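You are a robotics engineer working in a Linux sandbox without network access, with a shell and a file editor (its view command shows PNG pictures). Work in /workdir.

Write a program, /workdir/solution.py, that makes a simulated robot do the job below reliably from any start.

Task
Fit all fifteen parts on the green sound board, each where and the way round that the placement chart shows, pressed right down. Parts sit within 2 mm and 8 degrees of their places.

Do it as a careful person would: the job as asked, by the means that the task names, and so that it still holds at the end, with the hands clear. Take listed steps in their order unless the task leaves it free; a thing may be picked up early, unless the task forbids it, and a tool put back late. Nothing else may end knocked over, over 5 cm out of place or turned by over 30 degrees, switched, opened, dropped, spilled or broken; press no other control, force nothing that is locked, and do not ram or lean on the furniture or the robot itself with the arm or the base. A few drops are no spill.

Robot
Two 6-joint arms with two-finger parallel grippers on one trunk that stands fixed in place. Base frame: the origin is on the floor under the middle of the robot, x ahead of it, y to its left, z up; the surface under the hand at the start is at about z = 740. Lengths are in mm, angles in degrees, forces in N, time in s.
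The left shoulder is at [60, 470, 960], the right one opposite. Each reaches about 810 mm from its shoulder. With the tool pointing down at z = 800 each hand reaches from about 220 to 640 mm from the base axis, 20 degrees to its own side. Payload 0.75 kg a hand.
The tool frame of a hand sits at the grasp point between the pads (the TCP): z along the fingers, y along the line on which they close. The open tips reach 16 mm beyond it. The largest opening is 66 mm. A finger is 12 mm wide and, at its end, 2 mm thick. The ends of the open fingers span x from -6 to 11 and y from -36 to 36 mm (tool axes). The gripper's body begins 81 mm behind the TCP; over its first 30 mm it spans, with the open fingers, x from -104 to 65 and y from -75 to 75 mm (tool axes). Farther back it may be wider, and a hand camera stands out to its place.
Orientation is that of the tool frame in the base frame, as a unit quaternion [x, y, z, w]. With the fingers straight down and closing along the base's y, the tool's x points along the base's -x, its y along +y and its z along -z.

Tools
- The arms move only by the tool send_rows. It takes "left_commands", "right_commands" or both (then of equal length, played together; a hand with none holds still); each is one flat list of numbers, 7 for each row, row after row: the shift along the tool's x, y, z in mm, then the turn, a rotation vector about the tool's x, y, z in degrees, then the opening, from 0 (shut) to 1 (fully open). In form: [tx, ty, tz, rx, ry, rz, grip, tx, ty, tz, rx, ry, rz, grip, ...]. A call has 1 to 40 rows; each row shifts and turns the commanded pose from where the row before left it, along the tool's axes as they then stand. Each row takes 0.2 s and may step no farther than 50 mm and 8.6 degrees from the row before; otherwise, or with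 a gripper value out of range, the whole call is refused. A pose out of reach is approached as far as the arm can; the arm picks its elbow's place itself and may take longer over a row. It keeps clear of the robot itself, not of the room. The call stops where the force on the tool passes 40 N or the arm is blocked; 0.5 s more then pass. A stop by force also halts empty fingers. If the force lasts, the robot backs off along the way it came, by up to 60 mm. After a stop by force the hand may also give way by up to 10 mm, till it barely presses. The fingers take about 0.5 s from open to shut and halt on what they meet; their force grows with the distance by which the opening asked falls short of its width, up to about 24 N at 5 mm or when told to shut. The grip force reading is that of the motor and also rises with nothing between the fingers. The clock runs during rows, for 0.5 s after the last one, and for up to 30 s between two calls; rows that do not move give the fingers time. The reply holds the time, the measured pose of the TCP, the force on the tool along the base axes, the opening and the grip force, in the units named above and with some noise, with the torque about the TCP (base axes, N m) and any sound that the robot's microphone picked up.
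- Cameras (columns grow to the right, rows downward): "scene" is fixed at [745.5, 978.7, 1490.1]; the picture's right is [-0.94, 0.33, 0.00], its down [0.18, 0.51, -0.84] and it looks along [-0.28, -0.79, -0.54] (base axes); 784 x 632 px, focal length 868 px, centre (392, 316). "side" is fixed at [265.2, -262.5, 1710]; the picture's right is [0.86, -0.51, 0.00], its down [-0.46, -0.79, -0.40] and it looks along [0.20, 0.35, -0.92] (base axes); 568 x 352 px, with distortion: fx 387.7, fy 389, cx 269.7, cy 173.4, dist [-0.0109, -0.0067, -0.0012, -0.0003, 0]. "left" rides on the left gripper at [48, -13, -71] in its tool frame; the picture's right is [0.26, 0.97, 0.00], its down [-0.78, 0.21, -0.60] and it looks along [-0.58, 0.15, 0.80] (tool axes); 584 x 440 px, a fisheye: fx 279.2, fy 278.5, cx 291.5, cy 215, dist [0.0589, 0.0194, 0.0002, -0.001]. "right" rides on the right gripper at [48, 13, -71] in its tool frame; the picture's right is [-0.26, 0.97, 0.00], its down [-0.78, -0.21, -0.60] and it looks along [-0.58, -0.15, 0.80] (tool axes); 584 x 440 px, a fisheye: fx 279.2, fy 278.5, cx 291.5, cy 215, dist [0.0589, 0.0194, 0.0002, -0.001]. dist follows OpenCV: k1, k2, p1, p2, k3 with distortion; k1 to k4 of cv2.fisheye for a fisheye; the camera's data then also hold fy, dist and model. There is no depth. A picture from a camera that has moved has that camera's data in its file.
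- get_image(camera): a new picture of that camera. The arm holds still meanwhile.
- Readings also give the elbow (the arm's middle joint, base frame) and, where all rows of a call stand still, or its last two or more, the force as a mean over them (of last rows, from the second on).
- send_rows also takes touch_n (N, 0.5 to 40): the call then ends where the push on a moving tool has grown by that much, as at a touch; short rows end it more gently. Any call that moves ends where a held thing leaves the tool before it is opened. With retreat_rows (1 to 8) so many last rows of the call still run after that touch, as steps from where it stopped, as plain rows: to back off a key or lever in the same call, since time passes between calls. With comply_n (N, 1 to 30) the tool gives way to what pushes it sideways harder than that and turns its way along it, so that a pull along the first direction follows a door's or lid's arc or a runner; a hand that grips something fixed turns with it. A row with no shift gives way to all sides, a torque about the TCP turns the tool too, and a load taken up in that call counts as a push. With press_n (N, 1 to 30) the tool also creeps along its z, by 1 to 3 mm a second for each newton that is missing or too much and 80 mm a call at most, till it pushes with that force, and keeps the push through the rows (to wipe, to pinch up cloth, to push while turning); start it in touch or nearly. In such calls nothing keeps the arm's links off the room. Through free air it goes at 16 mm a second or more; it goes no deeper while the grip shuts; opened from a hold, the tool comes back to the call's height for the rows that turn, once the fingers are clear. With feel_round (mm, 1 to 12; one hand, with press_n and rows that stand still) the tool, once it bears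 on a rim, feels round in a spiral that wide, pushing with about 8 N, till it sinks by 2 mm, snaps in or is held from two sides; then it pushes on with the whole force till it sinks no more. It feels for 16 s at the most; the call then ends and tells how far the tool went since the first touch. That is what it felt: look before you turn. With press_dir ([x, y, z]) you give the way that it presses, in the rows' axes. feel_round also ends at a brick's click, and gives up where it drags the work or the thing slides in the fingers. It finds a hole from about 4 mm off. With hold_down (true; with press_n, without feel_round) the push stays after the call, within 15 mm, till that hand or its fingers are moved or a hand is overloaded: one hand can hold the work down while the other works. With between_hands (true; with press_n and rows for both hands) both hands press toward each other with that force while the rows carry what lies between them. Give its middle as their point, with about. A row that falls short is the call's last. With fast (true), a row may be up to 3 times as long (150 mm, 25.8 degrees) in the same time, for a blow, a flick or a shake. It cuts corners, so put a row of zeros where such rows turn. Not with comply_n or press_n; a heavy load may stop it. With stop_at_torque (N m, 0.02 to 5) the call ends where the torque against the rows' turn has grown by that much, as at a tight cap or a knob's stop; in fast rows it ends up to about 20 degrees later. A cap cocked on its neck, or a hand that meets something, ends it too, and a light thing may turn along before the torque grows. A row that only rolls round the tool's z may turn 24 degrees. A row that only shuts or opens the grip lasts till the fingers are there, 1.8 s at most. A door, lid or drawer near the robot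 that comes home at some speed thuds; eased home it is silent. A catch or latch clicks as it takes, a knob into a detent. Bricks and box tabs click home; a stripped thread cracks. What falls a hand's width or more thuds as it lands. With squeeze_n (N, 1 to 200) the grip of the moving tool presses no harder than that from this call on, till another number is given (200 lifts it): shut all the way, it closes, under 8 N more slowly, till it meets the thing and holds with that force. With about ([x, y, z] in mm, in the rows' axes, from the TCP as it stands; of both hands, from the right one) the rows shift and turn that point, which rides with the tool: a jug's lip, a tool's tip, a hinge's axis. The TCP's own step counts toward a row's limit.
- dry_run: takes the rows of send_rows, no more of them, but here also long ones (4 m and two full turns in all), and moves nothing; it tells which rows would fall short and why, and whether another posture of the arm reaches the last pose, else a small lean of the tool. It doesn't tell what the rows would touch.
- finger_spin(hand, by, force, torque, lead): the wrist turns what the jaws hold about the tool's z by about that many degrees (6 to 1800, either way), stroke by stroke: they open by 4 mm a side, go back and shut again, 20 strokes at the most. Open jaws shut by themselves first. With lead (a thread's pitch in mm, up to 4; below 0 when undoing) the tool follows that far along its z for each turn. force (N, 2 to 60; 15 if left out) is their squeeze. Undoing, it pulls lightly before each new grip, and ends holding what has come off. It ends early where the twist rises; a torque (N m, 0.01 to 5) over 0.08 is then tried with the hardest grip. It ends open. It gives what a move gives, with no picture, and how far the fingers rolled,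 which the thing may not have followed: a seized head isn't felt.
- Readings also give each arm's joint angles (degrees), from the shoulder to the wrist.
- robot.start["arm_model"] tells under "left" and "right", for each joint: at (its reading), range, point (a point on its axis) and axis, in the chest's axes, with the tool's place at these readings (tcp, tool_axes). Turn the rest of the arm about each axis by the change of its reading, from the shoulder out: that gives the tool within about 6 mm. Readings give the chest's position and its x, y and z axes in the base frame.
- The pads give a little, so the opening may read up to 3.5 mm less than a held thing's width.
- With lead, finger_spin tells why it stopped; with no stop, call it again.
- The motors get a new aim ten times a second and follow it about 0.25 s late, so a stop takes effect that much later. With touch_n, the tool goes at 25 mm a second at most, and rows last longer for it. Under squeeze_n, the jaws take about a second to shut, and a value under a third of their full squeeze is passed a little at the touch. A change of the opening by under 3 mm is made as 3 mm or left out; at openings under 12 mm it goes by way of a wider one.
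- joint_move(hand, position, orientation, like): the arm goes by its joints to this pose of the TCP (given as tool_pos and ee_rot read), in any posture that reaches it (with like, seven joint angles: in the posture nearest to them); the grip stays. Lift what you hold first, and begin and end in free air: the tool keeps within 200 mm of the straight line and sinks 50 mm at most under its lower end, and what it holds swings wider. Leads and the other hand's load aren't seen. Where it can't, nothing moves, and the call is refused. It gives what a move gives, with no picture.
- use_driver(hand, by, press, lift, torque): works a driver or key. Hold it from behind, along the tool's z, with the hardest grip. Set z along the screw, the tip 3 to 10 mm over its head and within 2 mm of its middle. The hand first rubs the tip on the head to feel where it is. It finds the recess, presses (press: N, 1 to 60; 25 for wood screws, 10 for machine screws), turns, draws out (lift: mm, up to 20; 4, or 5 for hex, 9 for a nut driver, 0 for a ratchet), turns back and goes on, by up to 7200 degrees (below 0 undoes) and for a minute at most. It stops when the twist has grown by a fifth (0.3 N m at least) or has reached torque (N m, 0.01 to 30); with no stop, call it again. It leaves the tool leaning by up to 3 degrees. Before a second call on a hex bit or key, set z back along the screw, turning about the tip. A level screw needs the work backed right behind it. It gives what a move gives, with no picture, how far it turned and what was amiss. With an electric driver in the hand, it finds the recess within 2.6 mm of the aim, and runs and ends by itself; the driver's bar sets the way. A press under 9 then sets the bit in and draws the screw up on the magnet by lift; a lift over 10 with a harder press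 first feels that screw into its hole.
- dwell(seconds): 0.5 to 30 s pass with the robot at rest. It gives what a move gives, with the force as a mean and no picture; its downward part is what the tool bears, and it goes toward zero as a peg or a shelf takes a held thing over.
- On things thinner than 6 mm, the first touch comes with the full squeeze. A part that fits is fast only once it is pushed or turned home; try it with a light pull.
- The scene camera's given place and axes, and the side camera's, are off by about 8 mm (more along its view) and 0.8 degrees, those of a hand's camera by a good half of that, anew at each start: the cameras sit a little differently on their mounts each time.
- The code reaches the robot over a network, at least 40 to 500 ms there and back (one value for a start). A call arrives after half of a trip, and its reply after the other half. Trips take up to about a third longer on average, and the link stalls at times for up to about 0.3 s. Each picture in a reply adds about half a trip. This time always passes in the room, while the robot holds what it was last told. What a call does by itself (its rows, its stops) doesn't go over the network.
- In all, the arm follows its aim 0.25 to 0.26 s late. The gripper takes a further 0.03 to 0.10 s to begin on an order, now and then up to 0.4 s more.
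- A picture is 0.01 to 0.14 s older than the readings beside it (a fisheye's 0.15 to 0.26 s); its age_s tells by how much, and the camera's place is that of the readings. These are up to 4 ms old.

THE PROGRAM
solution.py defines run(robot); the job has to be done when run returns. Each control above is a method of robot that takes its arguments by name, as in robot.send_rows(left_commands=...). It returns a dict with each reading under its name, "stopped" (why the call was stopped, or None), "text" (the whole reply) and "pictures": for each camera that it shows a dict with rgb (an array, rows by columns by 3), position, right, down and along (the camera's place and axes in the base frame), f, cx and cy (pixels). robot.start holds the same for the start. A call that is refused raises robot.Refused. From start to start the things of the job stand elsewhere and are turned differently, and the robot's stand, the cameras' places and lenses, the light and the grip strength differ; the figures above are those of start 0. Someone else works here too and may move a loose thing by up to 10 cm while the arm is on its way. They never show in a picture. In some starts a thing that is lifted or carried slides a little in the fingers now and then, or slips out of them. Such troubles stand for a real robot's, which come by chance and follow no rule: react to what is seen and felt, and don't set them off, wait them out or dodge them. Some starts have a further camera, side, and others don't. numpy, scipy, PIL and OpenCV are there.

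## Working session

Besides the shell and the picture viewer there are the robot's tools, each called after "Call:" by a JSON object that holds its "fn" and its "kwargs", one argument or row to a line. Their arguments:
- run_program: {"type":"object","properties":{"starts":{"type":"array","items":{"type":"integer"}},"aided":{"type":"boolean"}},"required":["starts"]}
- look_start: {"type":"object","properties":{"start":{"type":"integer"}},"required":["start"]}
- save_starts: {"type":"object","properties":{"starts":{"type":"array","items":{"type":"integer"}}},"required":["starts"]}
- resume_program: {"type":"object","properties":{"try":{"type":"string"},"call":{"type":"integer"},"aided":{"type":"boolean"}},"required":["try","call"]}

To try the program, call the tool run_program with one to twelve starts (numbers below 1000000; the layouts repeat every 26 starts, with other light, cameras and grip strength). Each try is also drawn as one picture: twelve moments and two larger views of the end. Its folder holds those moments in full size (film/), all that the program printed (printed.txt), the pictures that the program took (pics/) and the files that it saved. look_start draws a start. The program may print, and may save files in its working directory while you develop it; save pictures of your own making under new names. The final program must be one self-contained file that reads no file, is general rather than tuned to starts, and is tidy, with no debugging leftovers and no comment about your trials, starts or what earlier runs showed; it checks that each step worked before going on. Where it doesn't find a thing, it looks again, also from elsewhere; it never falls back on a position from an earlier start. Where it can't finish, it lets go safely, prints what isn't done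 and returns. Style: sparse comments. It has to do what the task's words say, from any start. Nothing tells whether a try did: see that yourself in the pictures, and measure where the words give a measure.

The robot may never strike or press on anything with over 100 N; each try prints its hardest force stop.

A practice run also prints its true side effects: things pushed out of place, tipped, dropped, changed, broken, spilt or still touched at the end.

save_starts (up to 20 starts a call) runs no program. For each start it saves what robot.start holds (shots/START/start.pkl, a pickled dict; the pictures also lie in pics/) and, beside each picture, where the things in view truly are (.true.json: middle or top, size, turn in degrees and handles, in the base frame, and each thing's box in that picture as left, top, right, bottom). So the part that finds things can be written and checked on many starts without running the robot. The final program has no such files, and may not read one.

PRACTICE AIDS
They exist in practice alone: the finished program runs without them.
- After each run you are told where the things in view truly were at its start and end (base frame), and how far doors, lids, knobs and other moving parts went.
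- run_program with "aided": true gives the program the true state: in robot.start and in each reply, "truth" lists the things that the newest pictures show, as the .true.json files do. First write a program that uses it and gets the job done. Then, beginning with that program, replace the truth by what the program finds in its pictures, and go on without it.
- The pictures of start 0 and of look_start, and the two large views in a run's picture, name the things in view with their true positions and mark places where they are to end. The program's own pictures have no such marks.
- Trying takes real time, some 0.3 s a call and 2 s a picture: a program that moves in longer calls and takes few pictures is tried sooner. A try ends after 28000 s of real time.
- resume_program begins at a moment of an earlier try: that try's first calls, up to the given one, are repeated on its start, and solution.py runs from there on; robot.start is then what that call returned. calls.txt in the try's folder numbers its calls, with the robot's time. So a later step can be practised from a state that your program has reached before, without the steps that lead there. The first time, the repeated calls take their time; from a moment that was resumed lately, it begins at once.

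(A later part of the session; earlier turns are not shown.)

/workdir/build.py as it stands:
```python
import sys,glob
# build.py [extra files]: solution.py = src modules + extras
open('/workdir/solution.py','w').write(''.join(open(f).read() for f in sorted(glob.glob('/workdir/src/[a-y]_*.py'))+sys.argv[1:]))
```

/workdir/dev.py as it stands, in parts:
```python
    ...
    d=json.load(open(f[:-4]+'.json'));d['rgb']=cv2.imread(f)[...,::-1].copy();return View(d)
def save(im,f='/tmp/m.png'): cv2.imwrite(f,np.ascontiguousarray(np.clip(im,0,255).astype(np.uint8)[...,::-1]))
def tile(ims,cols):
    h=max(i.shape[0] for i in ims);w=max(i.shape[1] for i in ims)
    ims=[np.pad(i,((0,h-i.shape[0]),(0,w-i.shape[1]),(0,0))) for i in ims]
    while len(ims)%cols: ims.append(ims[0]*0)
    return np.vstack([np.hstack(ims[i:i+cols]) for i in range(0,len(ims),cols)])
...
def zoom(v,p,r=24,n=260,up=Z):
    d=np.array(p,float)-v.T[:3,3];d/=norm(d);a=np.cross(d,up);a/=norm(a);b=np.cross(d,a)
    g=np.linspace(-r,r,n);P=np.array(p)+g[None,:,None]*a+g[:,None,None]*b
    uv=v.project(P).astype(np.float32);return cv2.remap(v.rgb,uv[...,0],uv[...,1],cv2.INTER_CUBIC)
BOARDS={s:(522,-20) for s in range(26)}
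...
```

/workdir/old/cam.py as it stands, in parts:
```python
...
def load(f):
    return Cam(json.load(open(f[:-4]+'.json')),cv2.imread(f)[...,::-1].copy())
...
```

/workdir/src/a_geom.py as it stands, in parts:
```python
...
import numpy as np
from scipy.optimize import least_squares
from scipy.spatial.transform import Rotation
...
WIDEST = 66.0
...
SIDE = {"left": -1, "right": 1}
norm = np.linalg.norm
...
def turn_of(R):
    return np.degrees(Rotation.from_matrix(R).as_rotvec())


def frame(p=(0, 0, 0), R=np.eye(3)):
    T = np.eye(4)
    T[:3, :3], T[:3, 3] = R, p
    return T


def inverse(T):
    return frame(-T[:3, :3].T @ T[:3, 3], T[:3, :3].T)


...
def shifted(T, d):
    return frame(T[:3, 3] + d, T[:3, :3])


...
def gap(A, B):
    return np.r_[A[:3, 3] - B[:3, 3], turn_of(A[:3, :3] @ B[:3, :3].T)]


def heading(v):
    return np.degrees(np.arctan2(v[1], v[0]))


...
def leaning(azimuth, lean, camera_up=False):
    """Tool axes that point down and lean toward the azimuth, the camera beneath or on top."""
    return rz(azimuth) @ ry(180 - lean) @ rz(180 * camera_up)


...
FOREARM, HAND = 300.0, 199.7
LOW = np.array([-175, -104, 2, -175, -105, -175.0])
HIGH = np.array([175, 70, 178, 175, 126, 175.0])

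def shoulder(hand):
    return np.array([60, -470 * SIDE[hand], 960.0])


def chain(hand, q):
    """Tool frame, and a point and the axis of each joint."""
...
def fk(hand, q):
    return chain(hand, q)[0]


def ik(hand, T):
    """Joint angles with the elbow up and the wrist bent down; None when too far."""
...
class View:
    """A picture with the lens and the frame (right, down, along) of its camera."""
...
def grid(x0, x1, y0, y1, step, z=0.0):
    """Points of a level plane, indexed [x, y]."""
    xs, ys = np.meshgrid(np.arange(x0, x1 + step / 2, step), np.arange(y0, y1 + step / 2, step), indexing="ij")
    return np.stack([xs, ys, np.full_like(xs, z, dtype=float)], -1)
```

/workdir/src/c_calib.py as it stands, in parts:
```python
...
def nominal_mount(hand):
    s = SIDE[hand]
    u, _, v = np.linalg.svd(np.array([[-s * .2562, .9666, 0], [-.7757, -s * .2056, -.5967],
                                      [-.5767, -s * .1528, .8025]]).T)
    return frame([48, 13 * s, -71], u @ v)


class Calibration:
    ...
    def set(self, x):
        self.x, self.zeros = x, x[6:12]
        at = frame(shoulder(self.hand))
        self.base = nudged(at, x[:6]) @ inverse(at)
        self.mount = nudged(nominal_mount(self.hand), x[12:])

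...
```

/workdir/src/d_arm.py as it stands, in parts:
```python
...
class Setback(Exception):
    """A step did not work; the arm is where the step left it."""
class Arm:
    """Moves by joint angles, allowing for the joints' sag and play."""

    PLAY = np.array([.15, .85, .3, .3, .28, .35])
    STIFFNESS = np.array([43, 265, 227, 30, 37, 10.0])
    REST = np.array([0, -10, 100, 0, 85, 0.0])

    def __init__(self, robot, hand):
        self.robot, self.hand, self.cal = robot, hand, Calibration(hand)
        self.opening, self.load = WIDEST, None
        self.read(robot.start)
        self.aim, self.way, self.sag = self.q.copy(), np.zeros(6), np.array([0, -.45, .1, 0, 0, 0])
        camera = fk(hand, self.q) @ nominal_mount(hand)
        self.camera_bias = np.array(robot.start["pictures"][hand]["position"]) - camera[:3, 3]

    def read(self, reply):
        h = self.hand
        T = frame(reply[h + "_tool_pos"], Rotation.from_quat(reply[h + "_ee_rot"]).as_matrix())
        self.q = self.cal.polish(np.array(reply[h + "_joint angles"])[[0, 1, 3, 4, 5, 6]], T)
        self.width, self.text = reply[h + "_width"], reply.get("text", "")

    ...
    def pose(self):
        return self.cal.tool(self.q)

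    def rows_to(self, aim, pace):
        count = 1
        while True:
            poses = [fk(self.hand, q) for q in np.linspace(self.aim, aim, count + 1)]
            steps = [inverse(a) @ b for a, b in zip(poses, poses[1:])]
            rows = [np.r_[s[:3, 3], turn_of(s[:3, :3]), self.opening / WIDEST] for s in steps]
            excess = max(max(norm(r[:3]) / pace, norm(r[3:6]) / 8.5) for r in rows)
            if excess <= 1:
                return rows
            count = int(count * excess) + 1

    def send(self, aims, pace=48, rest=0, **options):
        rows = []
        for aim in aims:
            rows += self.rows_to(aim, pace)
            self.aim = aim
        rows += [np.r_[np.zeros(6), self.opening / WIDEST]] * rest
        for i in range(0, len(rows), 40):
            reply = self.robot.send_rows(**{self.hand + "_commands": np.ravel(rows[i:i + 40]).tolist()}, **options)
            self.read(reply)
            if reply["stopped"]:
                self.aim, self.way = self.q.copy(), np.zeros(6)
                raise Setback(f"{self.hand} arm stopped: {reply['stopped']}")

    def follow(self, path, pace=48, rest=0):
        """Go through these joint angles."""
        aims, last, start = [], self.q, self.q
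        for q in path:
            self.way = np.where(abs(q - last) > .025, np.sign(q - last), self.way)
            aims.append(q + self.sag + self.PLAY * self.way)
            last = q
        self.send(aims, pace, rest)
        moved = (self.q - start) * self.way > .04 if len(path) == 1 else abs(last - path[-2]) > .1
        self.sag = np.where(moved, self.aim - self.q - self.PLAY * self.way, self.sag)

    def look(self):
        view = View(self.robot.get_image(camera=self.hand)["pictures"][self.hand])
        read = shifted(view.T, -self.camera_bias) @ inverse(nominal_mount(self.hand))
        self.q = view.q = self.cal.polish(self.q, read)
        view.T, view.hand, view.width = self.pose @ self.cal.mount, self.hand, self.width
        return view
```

View /workdir/runs/020_start0/film.png

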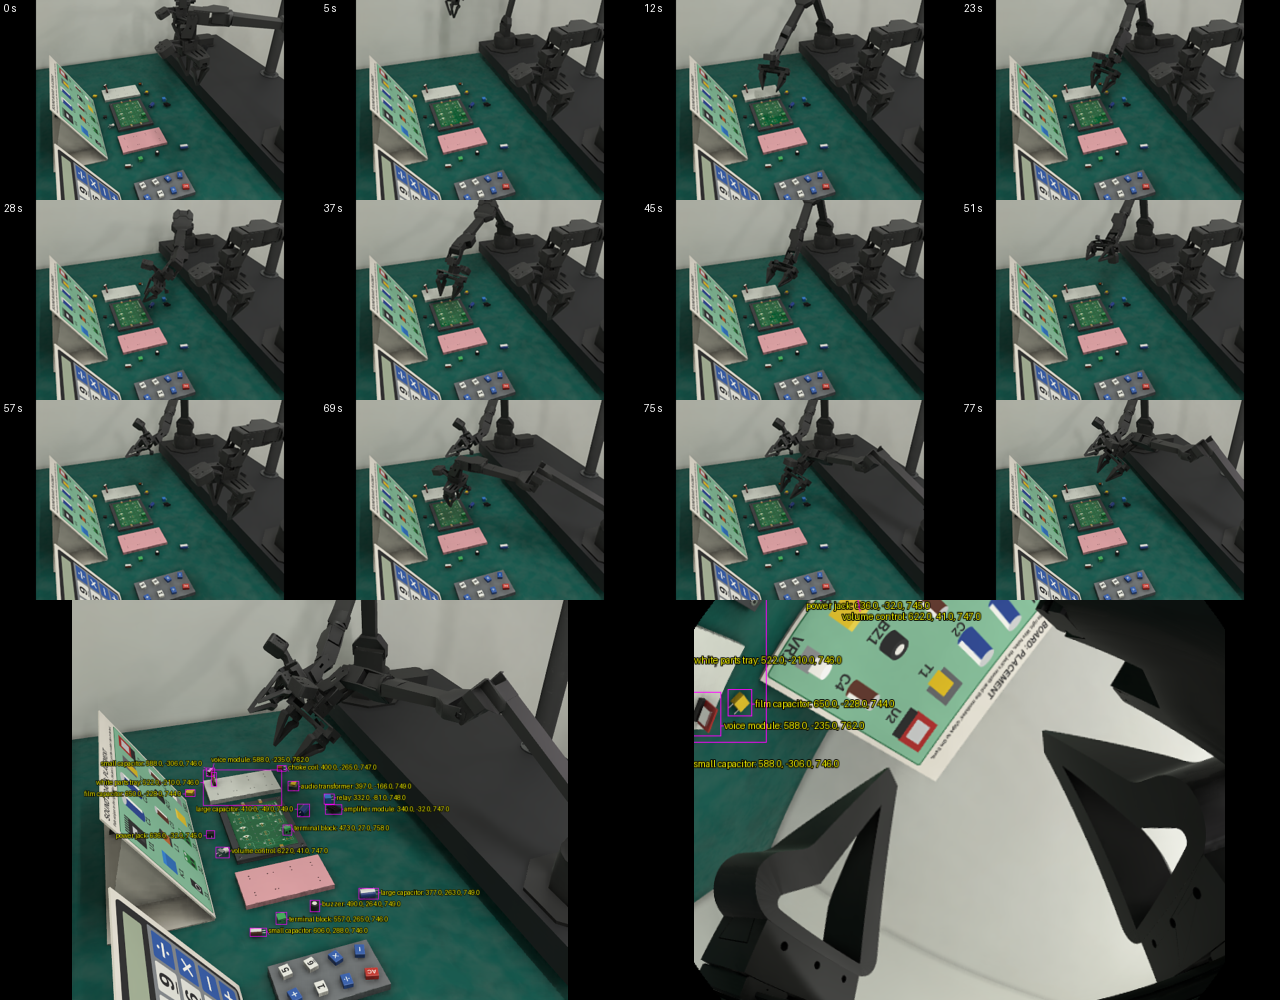

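```bash
cd /workdir && python - <<'E'
exec(open('dev.py').read())
L=pickle.load(open('runs/020_start4/log.pkl','rb'))
for i,(tag,v) in enumerate(L['views']):
    if v.get('hand')=='right' and i<45: print(i,str(tag)[:22],v['q'].round(1))
print([ (q.round()) for q,e in L['settle']][5:8])
import glob
for f in sorted(glob.glob('runs/020_start0/pics/*_right.json')):
    d=json.load(open(f));d['rgb']=np.zeros((2,2,3));v=View(d);print(f[-14:],ik('right',v.T@inverse(nominal_mount('right'))))
E
cat runs/020_start0/calls.txt | sed -n '14,24p'
```

```text
0 cal [ 28.3  27.3 109.3  75.8  19.5 -96.9]
1 cal [ 22.6  45.3  58.8  27.3  74.9 -90.2]
2 cal [39.  46.9 59.4 -5.9 64.3 27.6]
3 cal [ 45.6  25.7 111.9 -91.4  15.1 108.1]
4 cal [  38.4   38.3   79.6   -6.1   39.4 -166.8]
5 cal [  40.9   23.9  120.1 -157.7   20.4  -15.1]
6 cal [ 34.7  27.8 115.9 162.4  17.3  13.8]
7 cal [ 36.3  48.5  50.4   1.2  68.9 170.8]
28 survey [ 47.4  17.5  91.4   1.9  43.3 171.3]
29 survey [ 33.2  31.2  76.8   5.6  29.6 168.9]
30 survey [ 26.6  -4.  120.9   6.   36.2 165.1]
31 survey [ 17.2  19.9  92.2   5.5  30.2 168.4]
32 survey [ -2.9 -15.4 132.3   6.1  36.7 164.5]
33 survey [ -0.6  13.  102.7   5.5  26.9 169. ]
34 ('terminal block', (63 [ 36.1  52.1  67.1   6.6  15.7 170.1]
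35 ('power jack', (438.0, [ 42.8  25.5 119.9 162.4  15.3  11.4]
36 ('volume control', (37 [ 47.1  21.9 127.4 164.3  16.3   9.4]
37 ('terminal block', (30 [ 49.8  16.  139.2 163.6  15.1  10.1]
38 ('large capacitor', (3 [ 43.9  18.4 133.5 163.9  15.5  10.4]
39 ('relay', (378.0, -184 [ 38.6  14.6 139.6 166.3  18.3   7.8]
40 ('film capacitor', (52 [ 24.3  25.1 124.5 170.3  18.6   4.8]
41 ('choke coil', (347.0, [ 33.6   9.8 146.9 162.7  14.2  10. ]
42 ('voice module', (588. [ 13.2  26.1 121.  171.8  18.6   3.9]
43 ('amplifier module', ( [ 18.9  -1.2 162.2 168.1  24.    3.2]
44 ('audio transformer',  [ 18.3  33.6  89.  -46.3  46.6  90.7]
[array([ 19.,   3., 162., 168.,  23.,   4.]), array([ 48.,   8., 148., -72.,  38., 136.]), array([  0.,  40.,  82.,  40.,  52., -91.])]
000_right.json [ 63.23  39.23  27.17  -0.05 114.05  62.89]
006_right.json [ 37.15  35.31  93.32  55.55  17.06 -68.19]
009_right.json [ 41.53  61.56  31.64   4.8   72.2  -17.28]
012_right.json [ 49.47  33.31  94.17 -60.18  17.31  75.82]
015_right.json [ 62.35  61.47  39.38 -44.53  78.14  95.6 ]
019_right.json [  43.84   51.93   52.92   -4.21   52.23 -168.16]
022_right.json [  43.82   30.37  108.09 -169.81   20.27   -6.42]
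024_right.json [  43.67   18.81  107.9  -175.52   21.12   -1.59]
029_right.json [  44.93   18.76  107.14 -175.13   21.54    3.92]
14 45.5 s send_rows
15 45.5 s get_image
16 47.7 s send_rows
17 47.8 s get_image
18 49.2 s send_rows
19 50.0 s send_rows
20 51.0 s send_rows
21 51.0 s get_image
22 55.9 s send_rows
23 56.6 s send_rows
24 63.3 s send_rows
```

```bash
cd /workdir && python - <<'E'
exec(open('dev.py').read())
for s in (22,13):
  L=pickle.load(open(f'runs/020_start{s}/log.pkl','rb'))
  hands=[v['hand'] for t,v in L['views'] if isinstance(t,tuple)]
  for q,e in L['settle'][:5]:
    h=[v['hand'] for t,v in L['views'] if isinstance(t,tuple) and abs(v['q']-q).max()<3][0]
    F,P,A=chain(h,q);J=np.vstack([np.radians(np.cross(A,F[:3,3]-P)).T,A.T])
    print(s,h,q.round());print(np.linalg.solve(J,e.T))
E
```

```text
22 left [ 43.  37.  91.  48.  46. -92.]
[[ 0.14  0.14  0.13  0.01  0.05]
 [ 0.26 -0.25  0.08  0.1   0.01]
 [ 0.6   0.48  0.29 -0.25 -0.05]
 [ 0.01 -0.17 -0.2  -0.23  0.13]
 [-0.43 -0.17 -0.28 -0.04 -0.06]
 [ 0.19  0.34  0.09  0.49 -0.22]]
22 left [ 48.  54.  57. -36.  58.  83.]
[[ 0.12  0.1  -0.05 -0.06 -0.08]
 [ 0.09  0.18  0.03  0.13 -0.01]
 [-0.11 -0.    0.43 -0.88  0.17]
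 [-0.03  0.18 -0.1   0.4  -0.01]
 [ 0.23 -0.02 -0.6   1.03 -0.38]
 [ 0.42  0.03 -0.21 -0.05  0.07]]
22 right [  2.  40.  86. -44.  48.  88.]
[[ 0.38  0.34  0.3   0.35  0.34]
 [-0.14  0.14  0.17  0.12 -0.06]
 [-0.1  -0.14 -0.12 -0.08 -0.04]
 [ 0.53  0.69  0.81  0.74  0.73]
 [ 0.57  0.25 -0.09  0.4  -0.62]
 [-0.5  -0.39  0.39 -0.35  0.33]]
22 right [-19.  52.  64.  40.  57. -86.]
[[ 0.17  0.18  0.14  0.15  0.18]
 [-0.65 -0.01  0.12  0.21  0.16]
 [ 0.17  0.08  0.13 -0.32  0.12]
 [-0.02  0.2  -0.52  0.12 -0.16]
 [ 0.74  0.31 -0.04  0.21 -0.06]
 [ 0.09 -0.32  0.98 -0.27  0.12]]
22 right [  6.  30. 108. -54.  41. 102.]
[[ 0.17  0.2   0.08  0.06  0.08]
 [-0.75  0.01  0.05 -0.2   0.29]
 [ 0.32  0.17  0.16  0.05 -0.13]
 [ 0.14  0.22  0.16 -0.17  0.39]
 [-0.64 -0.07 -0.15  0.09 -0.13]
 [-0.71 -0.72 -0.74 -0.5  -0.04]]
13 left [ 41.  42.  83.  45.  49. -93.]
[[ 0.93  0.77 -0.1   0.19 -0.05]
 [-0.23  0.15 -0.   -0.2   0.33]
 [ 0.56  0.28 -0.22 -0.1  -0.14]
 [-2.65 -2.7  -3.01 -2.86 -0.38]
 [-0.59 -0.52 -0.09 -0.02  0.29]
 [ 2.92  2.86  0.36 -0.01  0.13]]
13 left [ 45.  58.  51. -35.  45.  58.]
[[ 0.12  0.03 -0.05 -0.12 -0.08]
 [ 0.13  0.19  0.13 -0.37 -0.36]
 [-1.32 -1.39 -1.36 -1.08 -0.1 ]
 [ 0.86  0.72  0.52 -0.41  0.07]
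 [ 0.32  0.35  0.36 -0.2   0.74]
 [-1.   -0.56 -0.54  0.04 -0.09]]
13 left [ 36.  36.  93.  49.  46. -99.]
[[-0.14 -0.15  0.05  0.05 -0.08]
 [ 0.38 -0.3  -0.11 -0.06  0.15]
 [ 0.9   0.89  0.99  0.96  0.88]
 [-0.83 -0.52 -0.43 -0.21  0.2 ]
 [-0.5  -0.47 -0.58 -0.54 -0.71]
 [ 0.03 -0.26  1.12 -0.4  -0.35]]
13 left [ 57.  40.  82. -41.  51.  87.]
[[ 0.31  0.04  0.01  0.03 -0.15]
 [-0.32 -0.17 -0.01 -0.01  0.05]
 [ 0.7   0.52  0.12  0.1  -0.13]
 [-0.57 -0.03  0.09 -0.07  0.08]
 [-0.76 -0.78 -0.58 -0.23 -0.12]
 [ 0.45 -0.4   0.8  -0.5   0.23]]
13 left [ 23.  45.  74.  42.  53. -88.]
[[-0.12  0.12 -0.03  0.03  0.03]
 [ 0.41 -0.05  0.02  0.09  0.06]
 [-0.78 -0.58 -0.12 -0.11  0.07]
 [-0.18 -0.1   0.05 -0.64  0.3 ]
 [ 0.92  0.46  0.15 -0.08  0.15]
 [ 0.15 -0.01  0.27 -0.22  0.19]]
```

```bash
cd /workdir && python - <<'E'
s=open('src/d_arm.py').read()
a=s.index('    def rows_to');b=s.index('    def look')
s=s[:a]+'''    def rows_to(self, aim, pace):
        count = int(abs(aim - self.aim).max() / 12) + 1
        while True:
            poses = [fk(self.hand, q) for q in np.linspace(self.aim, aim, count + 1)]
            steps = [inverse(a) @ b for a, b in zip(poses, poses[1:])]
            rows = [np.r_[s[:3, 3], turn_of(s[:3, :3]), self.opening / WIDEST] for s in steps]
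            excess = max(max(norm(r[:3]) / pace, norm(r[3:6]) / 8.5) for r in rows)
            if excess <= 1:
                return rows
            count = int(count * excess) + 1

    def send(self, aims, pace=48, rest=0, **options):
        rows = []
        for aim in aims:
            rows += self.rows_to(aim, pace)
            self.aim = aim
        rows += [np.r_[np.zeros(6), self.opening / WIDEST]] * rest
        for i in range(0, len(rows), 40):
            reply = self.robot.send_rows(**{self.hand + "_commands": np.ravel(rows[i:i + 40]).tolist()}, **options)
            self.read(reply)
            if reply["stopped"]:
                self.aim, self.way = self.q.copy(), np.zeros(6)
                raise Setback(f"{self.hand} arm stopped: {reply['stopped']}")

    def follow(self, path, pace=48, rest=3):
        """Go through these joint angles, each joint led by as much as it trails now."""
        aims, last = [], self.q
        lead = self.aim - self.q - self.PLAY * self.way
        for q in path:
            self.way = np.where(abs(q - last) > .1, np.sign(q - last), self.way)
            aims.append(q + lead + self.PLAY * self.way)
            last = q
        self.send(aims, pace, rest)
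        if rest:
            self.aim = self.q + self.SAG + self.PLAY * self.way

    def nudge(self, error, weights):
        """One small step against a pose error; a joint turns back only where that pays."""
        T, points, axes = chain(self.hand, self.q)
        J = np.vstack([np.radians(np.cross(axes, T[:3, 3] - points)).T, axes.T]) * weights[:, None]
        A, b = np.vstack([J, np.eye(6)]), np.r_[error * weights, np.zeros(6)]
        options = []
        for way in itertools.product((-1, 1), repeat=6):
            step, left = nnls(A * way, b)
            way = np.where(step > 0, way, self.way)
            options.append((left ** 2 + self.TURN_BACK @ (way != self.way), step * way, way))
        _, step, way = min(options, key=lambda o: o[0])
        aim, self.way = self.aim + step + self.PLAY * .85 * (way - self.way), way
        self.send([aim], rest=2)

    def home_in(self, T, within=.4, tries=8):
        for _ in range(tries):
            error = gap(T, self.pose)
            if norm(error[:3]) < within and norm(error[3:]) < 3 * within:
                return
            self.nudge(error * .9, np.repeat([6, 1.5], 3))

'''+s[b:]
s=s.replace('''    STIFFNESS''','''    SAG = np.array([0, -.45, .1, 0, 0, 0])
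    TURN_BACK = np.array([2, 12, 4, 1, 1, .5])
    STIFFNESS''').replace("self.aim, self.way, self.sag = self.q.copy(), np.zeros(6), np.array([0, -.45, .1, 0, 0, 0])","self.aim, self.way = self.q.copy(), np.zeros(6)")
open('src/d_arm.py','w').write(s)
s=open('src/a_geom.py').read().replace('import least_squares','import least_squares, nnls').replace('LOW = np.array([-175, -104, 2, -175, -105, -175.0])','LOW = np.array([-170, -100, 2, -150, 8, -174.0])').replace('HIGH = np.array([175, 70, 178, 175, 126, 175.0])','HIGH = np.array([170, 70, 150, 150, 120, 174.0])')
open('src/a_geom.py','w').write(s)
E
cat > x2.py <<'E'

import pickle
def run(robot):
    np.set_printoptions(precision=2, suppress=True, linewidth=200)
    arms = {h: Arm(robot, h) for h in SIDE}
    for a in arms.values(): a.follow([a.REST])
    log = []; rng = np.random.default_rng(1); tag = [None]
    send = Arm.send
    def logged(self, aims, *a, **k):
        before = (self.aim.copy(), self.q.copy()); send(self, aims, *a, **k)
        log.append((tag[0], self.hand, before[0], before[1], self.aim.copy(), self.q.copy(), self.way.copy(), [l for l in self.text.split('\n') if not l.startswith(('left_', 'right_', 'chest', 'time')) and 'allow a turn' not in l]))
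    Arm.send = logged
    for h, arm in arms.items():
        for n in range(7):
            while True:
                p = np.array([rng.uniform(330, 560), -SIDE[h] * rng.uniform(0, 300), 830])
                T = frame(p, leaning(heading(p - shoulder(h)) + rng.uniform(-70, 70), rng.uniform(30, 50), n % 2)); q = ik(h, shifted(T, -15 * Z))
                if q is not None and (q > LOW + 4).all() and (q < HIGH - 4).all(): break
            tag[0] = 'go'; a = arm.q.copy(); a[1] -= 10
            arm.follow([a, ik(h, shifted(T, 80 * Z)), ik(h, shifted(T, 40 * Z))]); arm.follow([ik(h, shifted(T, z * Z)) for z in (25, 12, 0)], 20)
            for dz in (0, -8):
                if dz: T = shifted(T, dz * Z); tag[0] = 'down'; arm.follow([ik(h, T)], 5)
                errs = [gap(T, arm.pose)]; tag[0] = 'nudge'
                for k in range(4):
                    arm.nudge(errs[-1] * .9, np.repeat([6, 1.5], 3)); errs.append(gap(T, arm.pose))
                errs = np.array(errs); print(norm(errs[:, :3], axis=1), norm(errs[-1, 3:]).round(2), end=' | ')
            print()
            if n in (2, 5):
                tag[0] = 'stairs'; base = arm.aim.copy(); arm.send([base - [0, 4, 0, 0, 0, 0]], rest=3); base = arm.aim.copy()
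                for k in (1, 2, 3, 2, 1, 0, -1, -2, -3, -2, -1, 0, 1, 2, 3):
                    arm.send([base + k * np.array([.2, .55, -.3, .3, .3, .3])], rest=2)
                arm.way = np.array([1, 1, -1, 1, 1, 1.])
        a = arm.q.copy(); a[1] -= 10; tag[0] = 'go'; arm.follow([a, arm.REST])
    pickle.dump(log, open('log.pkl', 'wb'))
E
python build.py x2.py && python -c "
exec(open('solution.py').read())"
```

```text
(no output)
```

Call:
{"fn": "run_program", "kwargs": {
  "starts": [2,13],
  "aided": true
}}

```text
start 2: the program ran to its end; ended at 395 s after 222 calls; force stops 0; side effects: none; picture: runs/021_start2/film.png
truly, at the start (base frame, mm): buzzer middle [429.0, -76.0, 748.0], turned 91.0 degrees; power jack middle [321.0, -40.0, 745.0], turned -138.0 degrees; relay middle [383.0, 216.0, 748.0], turned -83.0 degrees; terminal block middle [617.0, 286.0, 746.0], turned -168.0 degrees; terminal block middle [567.0, 314.0, 746.0], turned 68.0 degrees; film capacitor middle [340.0, -1.0, 744.0], turned 81.0 degrees; choke coil middle [621.0, -319.0, 747.0], turned 157.0 degrees; volume control middle [519.0, 256.0, 747.0], turned 25.0 degrees; audio transformer middle [499.0, -336.0, 749.0], turned 144.0 degrees; small capacitor middle [580.0, 108.0, 746.0], turned -179.0 degrees; small capacitor middle [639.0, 66.0, 746.0], turned 62.0 degrees; voice module middle [639.0, -218.0, 762.0], turned -90.0 degrees; large capacitor middle [436.0, 306.0, 749.0], turned -62.0 degrees; large capacitor middle [302.0, -204.0, 749.0], turned -30.0 degrees; amplifier module middle [424.0, -154.0, 747.0], turned 31.0 degrees; pink parts tray middle [522.0, 170.0, 746.0], turned -90.0 degrees
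truly, at the end (base frame, mm): buzzer middle [429.0, -76.0, 748.0], turned 91.0 degrees; power jack middle [321.0, -40.0, 745.0], turned -138.0 degrees; relay middle [383.0, 216.0, 748.0], turned -83.0 degrees; terminal block middle [617.0, 286.0, 746.0], turned -168.0 degrees; terminal block middle [567.0, 314.0, 746.0], turned 68.0 degrees; film capacitor middle [340.0, -1.0, 744.0], turned 81.0 degrees; choke coil middle [621.0, -319.0, 747.0], turned 157.0 degrees; volume control middle [519.0, 256.0, 747.0], turned 25.0 degrees; audio transformer middle [499.0, -336.0, 749.0], turned 144.0 degrees; small capacitor middle [580.0, 108.0, 746.0], turned -179.0 degrees; small capacitor middle [639.0, 66.0, 746.0], turned 62.0 degrees; voice module middle [639.0, -218.0, 762.0], turned -90.0 degrees; large capacitor middle [436.0, 306.0, 749.0], turned -62.0 degrees; large capacitor middle [302.0, -204.0, 749.0], turned -30.0 degrees; amplifier module middle [424.0, -154.0, 747.0], turned 31.0 degrees; clear key middle [456.0, 450.0, 755.0], turned -16.0 degrees
[2.43 0.34 0.87 0.82 1.23] 0.46 | [1.96 0.88 1.57 1.69 1.7 ] 0.99 | 
[1.77 1.24 1.55 0.89 0.48] 1.07 | [2.6  0.96 0.99 1.32 0.57] 0.92 | 
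[1.08 1.16 1.47 0.91 1.7 ] 0.52 | [3.11 1.4  2.25 1.62 0.48] 1.0 | 
[1.77 0.92 1.59 0.74 1.31] 0.8 | [2.01 0.82 0.78 0.31 0.4 ] 0.6 | 
[0.76 2.37 1.52 2.01 1.06] 0.47 | [1.65 1.78 2.2  1.58 1.02] 0.83 | 
[2.12 0.48 0.8  2.89 0.7 ] 0.68 | [3.48 0.48 0.6  3.24 0.92] 0.87 | 
[1.18 1.57 1.33 1.03 1.24] 0.72 | [1.26 0.95 1.28 0.45 0.53] 0.44 | 
[2.39 0.53 0.41 0.58 0.38] 0.5 | [1.42 0.66 1.26 1.52 1.24] 0.69 | 
[1.93 1.76 1.4  0.13 0.87] 0.97 | [2.   1.51 0.42 0.22 0.28] 1.16 | 
[2.38 0.89 1.29 0.6  0.64] 1.28 | [0.66 1.06 2.21 1.26 1.68] 0.31 | 
[0.91 1.08 1.   2.74 2.07] 0.97 | [2.53 0.49 0.62 1.03 2.15] 0.96 | 
[1.36 1.66 0.79 1.17 3.27] 1.1 | [3.36 2.22 0.99 0.15 0.3 ] 0.61 | 
[1.64 1.8  0.94 2.18 0.6 ] 0.92 | [2.24 1.18 0.95 1.22 0.92] 0.76 | 
[2.14 3.81 1.05 0.38 0.72] 1.08 | [4.04 0.67 2.   3.2  0.62] 0.56 |

start 13: the program ran to its end; ended at 383 s after 222 calls; force stops 0; side effects: none; picture: runs/021_start13/film.png
truly, at the start (base frame, mm): buzzer middle [644.0, 168.0, 749.0], turned 43.0 degrees; power jack middle [442.0, -236.0, 749.0], turned 155.0 degrees; relay middle [634.0, 48.0, 748.0], turned 129.0 degrees; terminal block middle [528.0, 332.0, 746.0], turned -22.0 degrees; terminal block middle [537.0, 130.0, 756.0], turned 87.0 degrees; film capacitor middle [304.0, 110.0, 744.0], turned -85.0 degrees; choke coil middle [320.0, 64.0, 747.0], turned -108.0 degrees; volume control middle [389.0, 64.0, 747.0], turned 90.0 degrees; audio transformer middle [595.0, -327.0, 749.0], turned 142.0 degrees; small capacitor middle [382.0, 14.0, 746.0], turned -100.0 degrees; small capacitor middle [408.0, -306.0, 746.0], turned -116.0 degrees; voice module middle [606.0, -239.0, 762.0], turned -91.0 degrees; large capacitor middle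 [484.0, 281.0, 749.0], turned -10.0 degrees; large capacitor middle [468.0, 69.0, 765.0], turned 172.0 degrees; amplifier module middle [326.0, -144.0, 747.0], turned -145.0 degrees; minus key middle [456.0, 400.0, 755.0], turned -109.0 degrees
truly, at the end (base frame, mm): buzzer middle [644.0, 168.0, 749.0], turned 43.0 degrees; power jack middle [442.0, -236.0, 749.0], turned 155.0 degrees; relay middle [634.0, 48.0, 748.0], turned 129.0 degrees; terminal block middle [528.0, 332.0, 746.0], turned -22.0 degrees; terminal block middle [537.0, 130.0, 756.0], turned 87.0 degrees; film capacitor middle [304.0, 110.0, 744.0], turned -85.0 degrees; choke coil middle [320.0, 64.0, 747.0], turned -108.0 degrees; volume control middle [389.0, 64.0, 747.0], turned 90.0 degrees; audio transformer middle [595.0, -327.0, 749.0], turned 142.0 degrees; small capacitor middle [382.0, 14.0, 746.0], turned -100.0 degrees; small capacitor middle [408.0, -306.0, 746.0], turned -116.0 degrees; voice module middle [606.0, -239.0, 762.0], turned -91.0 degrees; large capacitor middle [484.0, 281.0, 749.0], turned -10.0 degrees; large capacitor middle [468.0, 69.0, 765.0], turned 172.0 degrees; amplifier module middle [326.0, -144.0, 747.0], turned -145.0 degrees; clear key middle [456.0, 450.0, 755.0], turned -16.0 degrees
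[1.72 1.93 1.58 1.31 0.89] 1.06 | [0.91 0.91 1.13 1.26 0.25] 0.7 | 
[2.2  2.36 2.37 1.67 1.53] 1.92 | [1.53 1.1  1.99 1.26 1.14] 0.68 | 
[1.74 2.71 3.18 1.78 1.08] 1.04 | [1.54 2.53 4.14 1.12 1.28] 0.59 | 
[2.88 1.92 0.53 0.47 0.71] 0.68 | [2.52 0.37 0.37 0.6  0.77] 0.49 | 
[1.34 1.29 1.69 0.58 0.77] 1.5 | [2.82 1.74 0.53 1.8  0.95] 0.79 | 
[2.3  2.06 1.64 1.8  1.96] 0.72 | [1.69 1.07 0.99 1.47 0.64] 0.81 | 
[2.91 0.5  1.51 1.71 2.28] 0.36 | [0.95 1.41 1.51 0.69 1.03] 0.71 | 
[1.59 1.62 0.99 1.1  1.12] 1.55 | [1.12 1.8  1.16 0.76 0.92] 0.9 | 
[2.29 0.49 1.35 1.02 0.68] 0.53 | [0.65 1.5  1.18 1.39 0.84] 0.64 | 
[2.25 0.51 0.71 0.78 1.02] 0.33 | [1.25 0.32 0.76 0.84 1.04] 0.77 | 
[2.4  0.92 2.57 1.49 0.56] 0.64 | [3.18 0.41 0.62 1.39 0.79] 0.23 | 
[1.09 1.67 3.54 2.78 1.13] 0.97 | [1.88 2.43 0.57 0.6  0.6 ] 0.32 | 
[2.76 1.25 2.61 2.62 1.47] 0.86 | [3.12 0.71 1.52 1.17 1.37] 0.88 | 
[2.1  3.79 0.94 0.76 1.18] 1.58 | [1.9  2.75 1.76 0.67 0.4 ] 0.36 |
```

```bash
cd /workdir && python - <<'E'
exec(open('dev.py').read())
import matplotlib; matplotlib.use('Agg'); import matplotlib.pyplot as plt
fig,ax=plt.subplots(2,6,figsize=(16,6.5))
for si,s in enumerate((2,13)):
    L=pickle.load(open(f'runs/021_start{s}/log.pkl','rb'))
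    print(set(str(l[7])[:150] for l in L))
    S=[l for l in L if l[0]=='stairs']
    for b in range(0,len(S),16):
        A=np.array([l[4] for l in S[b:b+16]]);Q=np.array([l[5] for l in S[b:b+16]])
        for j in range(6): ax[si,j].plot(A[:,j]-A[0,j],Q[:,j]-Q[:,j].mean(),'.-');ax[si,j].grid(True)
plt.tight_layout();plt.savefig('/tmp/m.png',dpi=80)
L=pickle.load(open(f'runs/021_start2/log.pkl','rb'))
for l in L[3:24]:
    print(l[0].ljust(6),'daim',l[4]-l[2],'dq',l[5]-l[3],l[6])
E
```

```text
Traceback (most recent call last):
  File "<stdin>", line 2, in <module>
ModuleNotFoundError: No module named 'matplotlib'
```

```bash
cd /workdir && cat >> dev.py <<'E'
def plot(series,w=260,h=260,title=''):
    im=np.full((h,w,3),255,np.uint8);al=np.vstack([np.c_[x,y] for x,y in series]);lo,hi=al.min(0),al.max(0);hi=hi+1e-9
    cols=[(200,0,0),(0,140,0),(0,0,220),(200,120,0),(150,0,150),(0,150,150),(0,0,0)]
    for k,(x,y) in enumerate(series):
        p=((np.c_[x,y]-lo)/(hi-lo)*[w-20,-(h-40)]+[10,h-20]).astype(np.int32)
        cv2.polylines(im,[p],False,cols[k%7],1,cv2.LINE_AA)
        for a in p: cv2.circle(im,tuple(map(int,a)),2,cols[k%7],-1)
    cv2.putText(im,f'{title} x {lo[0]:.2f}..{hi[0]:.2f} y {lo[1]:.2f}..{hi[1]:.2f}',(2,12),0,.35,(0,0,0),1);return im
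E
python - <<'E'
exec(open('dev.py').read())
ims=[]
for si,s in enumerate((2,13)):
    L=pickle.load(open(f'runs/021_start{s}/log.pkl','rb'))
    print(set(str(l[7])[:150] for l in L))
    S=[l for l in L if l[0]=='stairs']
    for j in range(6):
        se=[]
        for b in range(0,len(S),16):
            A=np.array([l[4] for l in S[b:b+16]]);Q=np.array([l[5] for l in S[b:b+16]]);se.append((A[:,j]-A[0,j],Q[:,j]-Q[:,j].mean()))
        ims.append(plot(se,title=f'q{j+1}'))
save(tile(ims,6))
L=pickle.load(open(f'runs/021_start2/log.pkl','rb'))
for l in L[3:24]:
    print(l[0].ljust(6),'daim',l[4]-l[2],'dq',l[5]-l[3],l[6])
E
```

```text
{'[]'}
{'[]'}
nudge  daim [ 0.    0.02  0.05  0.07  0.02 -0.01] dq [ 0.02  0.07  0.11  0.36  0.22 -0.29] [-1.  1.  1.  1.  1. -1.]
nudge  daim [-0.1   0.04  0.    0.06  0.   -0.08] dq [-0.06  0.05  0.   -0.01  0.11 -0.04] [-1.  1.  1.  1.  1. -1.]
nudge  daim [-0.09  0.03  0.    0.17  0.   -0.15] dq [-0.08  0.09  0.04 -0.02 -0.03  0.03] [-1.  1.  1.  1.  1. -1.]
down   daim [ 0.47  1.05 -0.03  1.08 -1.28 -1.54] dq [ 0.01  1.02  0.    1.12 -0.97 -1.8 ] [ 1.  1.  1.  1. -1. -1.]
nudge  daim [0.16 0.01 0.04 0.12 0.65 0.  ] dq [ 0.29  0.06  0.22  0.72 -0.05 -0.24] [ 1.  1.  1.  1.  1. -1.]
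nudge  daim [-0.43  0.    0.    0.03  0.31 -0.19] dq [-0.15  0.04  0.03 -0.24  0.55  0.07] [-1.  1.  1.  1.  1. -1.]
nudge  daim [-0.12  0.04  0.    0.48  0.   -0.43] dq [-0.05  0.01 -0.01 -0.1   0.09  0.15] [-1.  1.  1.  1.  1. -1.]
nudge  daim [-0.11  0.07  0.    0.62  0.   -0.58] dq [-0.15  0.05 -0.1   0.98  0.06 -1.07] [-1.  1.  1.  1.  1. -1.]
go     daim [  51.79   -3.22  -15.25 -132.61   -4.58   51.08] dq [  51.01   -2.91  -15.65 -132.32   -4.03   49.82] [ 1.  1.  1. -1. -1.  1.]
go     daim [ 0.48  4.66  1.58 -5.57 -3.56  8.28] dq [ 0.42  4.36  1.75 -5.67 -3.64  8.6 ] [ 1.  1.  1. -1. -1.  1.]
nudge  daim [ 0.04  0.21  0.   -0.18 -0.13  0.  ] dq [ 0.05  0.35  0.02 -0.2  -0.09  0.35] [ 1.  1.  1. -1. -1.  1.]
nudge  daim [ 0.17  0.    0.   -0.64  0.73  0.23] dq [ 0.27  0.02  0.02 -0.26  0.46 -0.15] [ 1.  1.  1. -1.  1.  1.]
nudge  daim [ 0.02  0.03  0.   -0.73  0.    0.57] dq [ 0.06  0.07  0.13 -1.07  0.05  0.51] [ 1.  1.  1. -1.  1.  1.]
nudge  daim [ 0.06  0.    0.   -0.37  0.    0.68] dq [-0.    0.02 -0.08 -0.24  0.06  0.52] [ 1.  1.  1. -1.  1.  1.]
down   daim [-0.61  0.89 -0.75  1.18 -1.57  0.06] dq [-0.13  0.96 -0.41  0.73 -1.08  0.63] [-1.  1. -1.  1. -1.  1.]
nudge  daim [-0.06  0.08  0.    0.07  0.97 -1.05] dq [-0.13  0.03 -0.14  0.48  0.41 -1.31] [-1.  1. -1.  1.  1. -1.]
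nudge  daim [-0.01  0.04  0.    0.14  0.16  0.  ] dq [-0.01  0.01 -0.02  0.01  0.   -0.02] [-1.  1. -1.  1.  1. -1.]
nudge  daim [ 0.    0.04  0.    0.18  0.16 -0.01] dq [-0.02  0.22 -0.07  0.21  0.36 -0.03] [-1.  1. -1.  1.  1. -1.]
nudge  daim [ 0.41  0.   -0.16  0.    0.35  0.  ] dq [ 0.04 -0.01 -0.28  0.38  0.36 -0.24] [ 1.  1. -1.  1.  1. -1.]
go     daim [  0.21  10.46 -29.14  13.38   1.57 149.15] dq [  0.56  10.76 -29.64  13.35   2.09 149.46] [ 1.  1.  1. -1. -1.  1.]
go     daim [-0.65  3.62  1.04 -3.78 -3.49  4.69] dq [-0.39  3.55  1.2  -4.08 -3.48  4.89] [-1.  1.  1. -1. -1.  1.]
```

View /tmp/m.png

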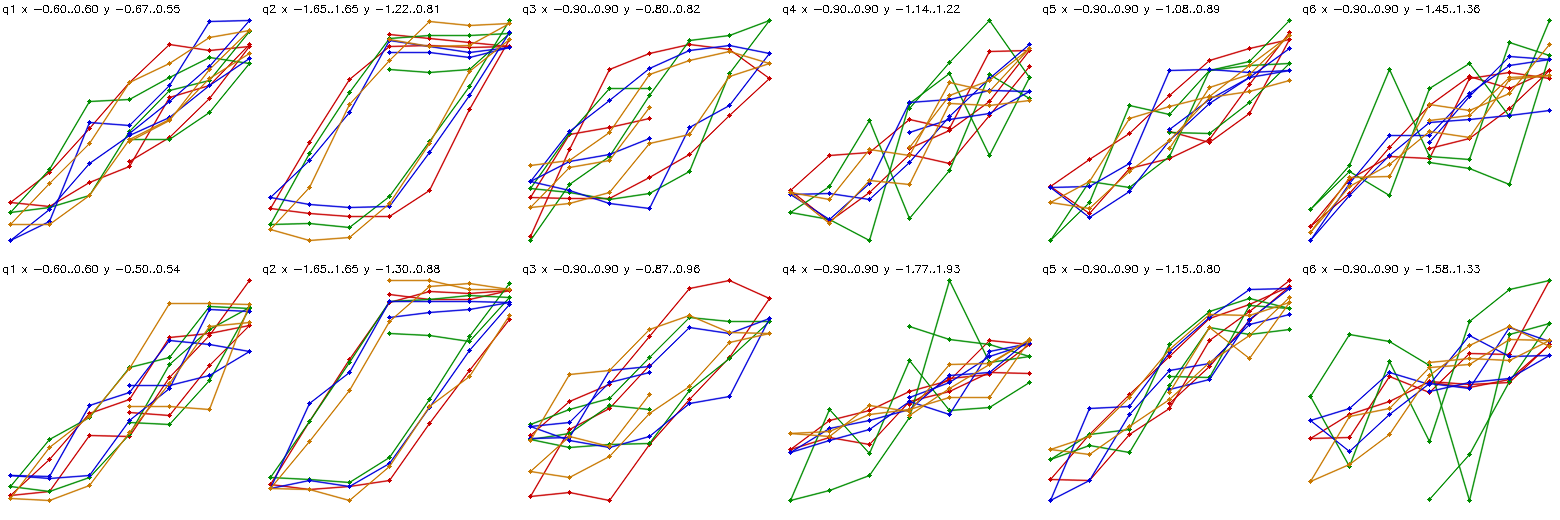

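```bash
cd /workdir && python - <<'E'
exec(open('dev.py').read())
R=[];rev=[]
for s in (2,13):
    L=pickle.load(open(f'runs/021_start{s}/log.pkl','rb'))
    for p,l in zip(L,L[1:]):
        if l[0]!='nudge':continue
        h=l[1];F,P,A=chain(h,l[3]);J=np.vstack([np.radians(np.cross(A,F[:3,3]-P)).T,A.T])
        da,dq=l[4]-l[2],l[5]-l[3];r=l[6]!=p[6]
        rev.append((da*l[6],dq*l[6],r))
        if not r.any(): R.append((norm((J@da)[:3]),norm((J@da)[3:]),*(J@(dq-da)),p[0]=='nudge'))
R=np.array(R);R=R[R[:,0].argsort()]
for c in np.array_split(R,6): print(len(c),'step',c[:,0].mean().round(2),c[:,1].mean().round(2),'res rms',np.sqrt((c[:,2:8]**2).mean(0)),'mean',c[:,2:5].mean(0))
DA,DQ,RV=map(np.array,zip(*rev))
for j in range(6):
    a,b=RV[:,j],~RV[:,j]&(DA[:,j]>.02)
    print(j+1,'reversal lost',a.sum(),(DA-DQ)[a,j].mean().round(2),(DA-DQ)[a,j].std().round(2),' same way lost',b.sum(),(DA-DQ)[b,j].mean().round(2),(DA-DQ)[b,j].std().round(2),' idle moved',DQ[~RV[:,j]&(DA[:,j]<.005),j].mean().round(3),DQ[~RV[:,j]&(DA[:,j]<.005),j].std().round(2))
E
```

```text
21 step 0.32 0.16 res rms [0.37 0.38 0.41 0.13 0.13 0.17] mean [-0.13 -0.15 -0.24]
20 step 0.62 0.18 res rms [0.69 0.5  0.64 0.13 0.21 0.17] mean [ 0.09  0.11 -0.18]
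20 step 0.86 0.26 res rms [0.67 0.75 0.8  0.18 0.21 0.13] mean [-0.01 -0.14 -0.04]
20 step 1.13 0.3 res rms [0.76 0.72 0.99 0.22 0.21 0.17] mean [-0.04 -0.12 -0.21]
20 step 1.47 0.35 res rms [0.7  0.7  0.88 0.21 0.21 0.19] mean [ 0.19 -0.1  -0.19]
20 step 2.52 0.37 res rms [0.66 0.74 0.97 0.16 0.2  0.19] mean [ 0.09  0.16 -0.05]
1 reversal lost 48 0.25 0.13  same way lost 100 0.0 0.1  idle moved 0.025 0.05
2 reversal lost 0 nan nan  same way lost 77 -0.02 0.09  idle moved 0.031 0.06
3 reversal lost 19 0.62 0.2  same way lost 71 -0.07 0.16  idle moved 0.04 0.08
4 reversal lost 8 0.21 0.37  same way lost 127 -0.01 0.48  idle moved 0.005 0.41
5 reversal lost 61 0.34 0.24  same way lost 115 -0.05 0.22  idle moved 0.093 0.17
6 reversal lost 10 0.26 0.42  same way lost 153 -0.02 0.51  idle moved -0.029 0.41<stdin>:16: RuntimeWarning: Mean of empty slice.
numpy/_core/_methods.py:144: RuntimeWarning: invalid value encountered in scalar divide
  ret = ret.dtype.type(ret / rcount)
numpy/_core/_methods.py:222: RuntimeWarning: Degrees of freedom <= 0 for slice
  ret = _var(a, axis=axis, dtype=dtype, out=out, ddof=ddof,
numpy/_core/_methods.py:180: RuntimeWarning: invalid value encountered in divide
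  arrmean = um.true_divide(arrmean, div, out=arrmean,
numpy/_core/_methods.py:214: RuntimeWarning: invalid value encountered in scalar divide
  ret = ret.dtype.type(ret / rcount)
```

```bash
cd /workdir && cat > x3.py <<'E'

def run(robot):
    np.set_printoptions(precision=2, suppress=True, linewidth=200)
    arm = Arm(robot, 'right'); h = 'right'
    T = frame([450, -200, 960], leaning(30, 40, 0)); arm.follow([ik(h, T)])
    d = arm.pose[:3, :3].T @ [.3, .4, -.866]
    arm.read(robot.send_rows(right_commands=list(d * 12) + [0, 0, 0, 1] + [0, 0, 0, 0, 0, 0, 1] * 4))
    for step, n, opt in ((1, 1, {}), (1, 5, {}), (1, 15, {}), (.1, 1, {}), (.25, 1, {}), (.5, 5, {}), (2, 20, {}), (1, 1, dict(touch_n=35)), (0, 1, {})):
        E = []
        for k in range(10):
            P = arm.pose
            arm.read(robot.send_rows(right_commands=(list(d * step / n) + [0, 0, 0, 1]) * n + [0, 0, 0, 0, 0, 0, 1] * 2, **opt))
            E.append(gap(arm.pose, P))
        print(step, n, opt, np.mean(E, 0)[:3], np.std(E, 0))
E
python build.py x3.py
python - <<'E'
exec(open('dev.py').read())
def load(s):
    L=pickle.load(open(f'runs/020_start{s}/log.pkl','rb'));out=[]
    for tag,d in L['views']:
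        v=View.__new__(View);v.__dict__.update(d);out.append((tag,v))
    return L,out
rows={}
for s in (13,22,9):
    L,V=load(s);off=L['board'][:3,3]-np.r_[BOARDS[s],754]
    for tag,v in V:
        if isinstance(tag,tuple): rows.setdefault(tag[0],[]).append(zoom(v,np.array(tag[1])+off,24,170,up=np.array([.02,0,1])))
for k,names in enumerate((['buzzer','power jack','relay','terminal block','film capacitor','choke coil'],['volume control','audio transformer','small capacitor','large capacitor','voice module','amplifier module'])):
    save(tile([np.hstack(rows[n][:9]) for n in names],1),f'/tmp/p{k}.png')
E
```

```text
(no output)
```

Call:
{"fn": "run_program", "kwargs": {
  "starts": [2],
  "aided": true
}}

```text
start 2: the program ran to its end; ended at 210 s after 92 calls; force stops 0; side effects: none; picture: runs/022_start2/film.png
truly, at the start (base frame, mm): buzzer middle [429.0, -76.0, 748.0], turned 91.0 degrees; power jack middle [321.0, -40.0, 745.0], turned -138.0 degrees; relay middle [383.0, 216.0, 748.0], turned -83.0 degrees; terminal block middle [617.0, 286.0, 746.0], turned -168.0 degrees; terminal block middle [567.0, 314.0, 746.0], turned 68.0 degrees; film capacitor middle [340.0, -1.0, 744.0], turned 81.0 degrees; choke coil middle [621.0, -319.0, 747.0], turned 157.0 degrees; volume control middle [519.0, 256.0, 747.0], turned 25.0 degrees; audio transformer middle [499.0, -336.0, 749.0], turned 144.0 degrees; small capacitor middle [580.0, 108.0, 746.0], turned -179.0 degrees; small capacitor middle [639.0, 66.0, 746.0], turned 62.0 degrees; voice module middle [639.0, -218.0, 762.0], turned -90.0 degrees; large capacitor middle [436.0, 306.0, 749.0], turned -62.0 degrees; large capacitor middle [302.0, -204.0, 749.0],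 turned -30.0 degrees; amplifier module middle [424.0, -154.0, 747.0], turned 31.0 degrees; pink parts tray middle [522.0, 170.0, 746.0], turned -90.0 degrees
truly, at the end (base frame, mm): buzzer middle [429.0, -76.0, 748.0], turned 91.0 degrees; power jack middle [321.0, -40.0, 745.0], turned -138.0 degrees; relay middle [383.0, 216.0, 748.0], turned -83.0 degrees; terminal block middle [617.0, 286.0, 746.0], turned -168.0 degrees; terminal block middle [567.0, 314.0, 746.0], turned 68.0 degrees; film capacitor middle [340.0, -1.0, 744.0], turned 81.0 degrees; choke coil middle [621.0, -319.0, 747.0], turned 157.0 degrees; volume control middle [519.0, 256.0, 747.0], turned 25.0 degrees; audio transformer middle [499.0, -336.0, 749.0], turned 144.0 degrees; small capacitor middle [580.0, 108.0, 746.0], turned -179.0 degrees; small capacitor middle [639.0, 66.0, 746.0], turned 62.0 degrees; voice module middle [639.0, -218.0, 762.0], turned -90.0 degrees; large capacitor middle [436.0, 306.0, 749.0], turned -62.0 degrees; large capacitor middle [302.0, -204.0, 749.0], turned -30.0 degrees; amplifier module middle [424.0, -154.0, 747.0], turned 31.0 degrees; white parts tray middle [573.0, -193.0, 746.0], turned -90.0 degrees
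1 1 {} [ 0.17  0.38 -0.87] [0.23 0.38 0.59 0.08 0.05 0.04]
1 5 {} [ 0.44  0.42 -0.85] [0.15 0.26 0.62 0.05 0.08 0.05]
1 15 {} [ 0.82  0.47 -1.13] [0.29 0.24 1.03 0.07 0.09 0.06]
0.1 1 {} [0.19 0.09 0.05] [0.06 0.12 0.14 0.02 0.03 0.04]
0.25 1 {} [ 0.08  0.04 -0.16] [0.06 0.19 0.32 0.05 0.06 0.06]
0.5 5 {} [ 0.22  0.13 -0.49] [0.22 0.11 0.81 0.08 0.09 0.07]
2 20 {} [ 1.07  0.64 -1.57] [0.38 0.33 0.81 0.1  0.11 0.07]
1 1 {'touch_n': 35} [ 0.4   0.25 -0.99] [0.17 0.22 0.77 0.07 0.13 0.08]
0 1 {} [0.14 0.17 0.09] [0.07 0.06 0.11 0.03 0.04 0.04]
```

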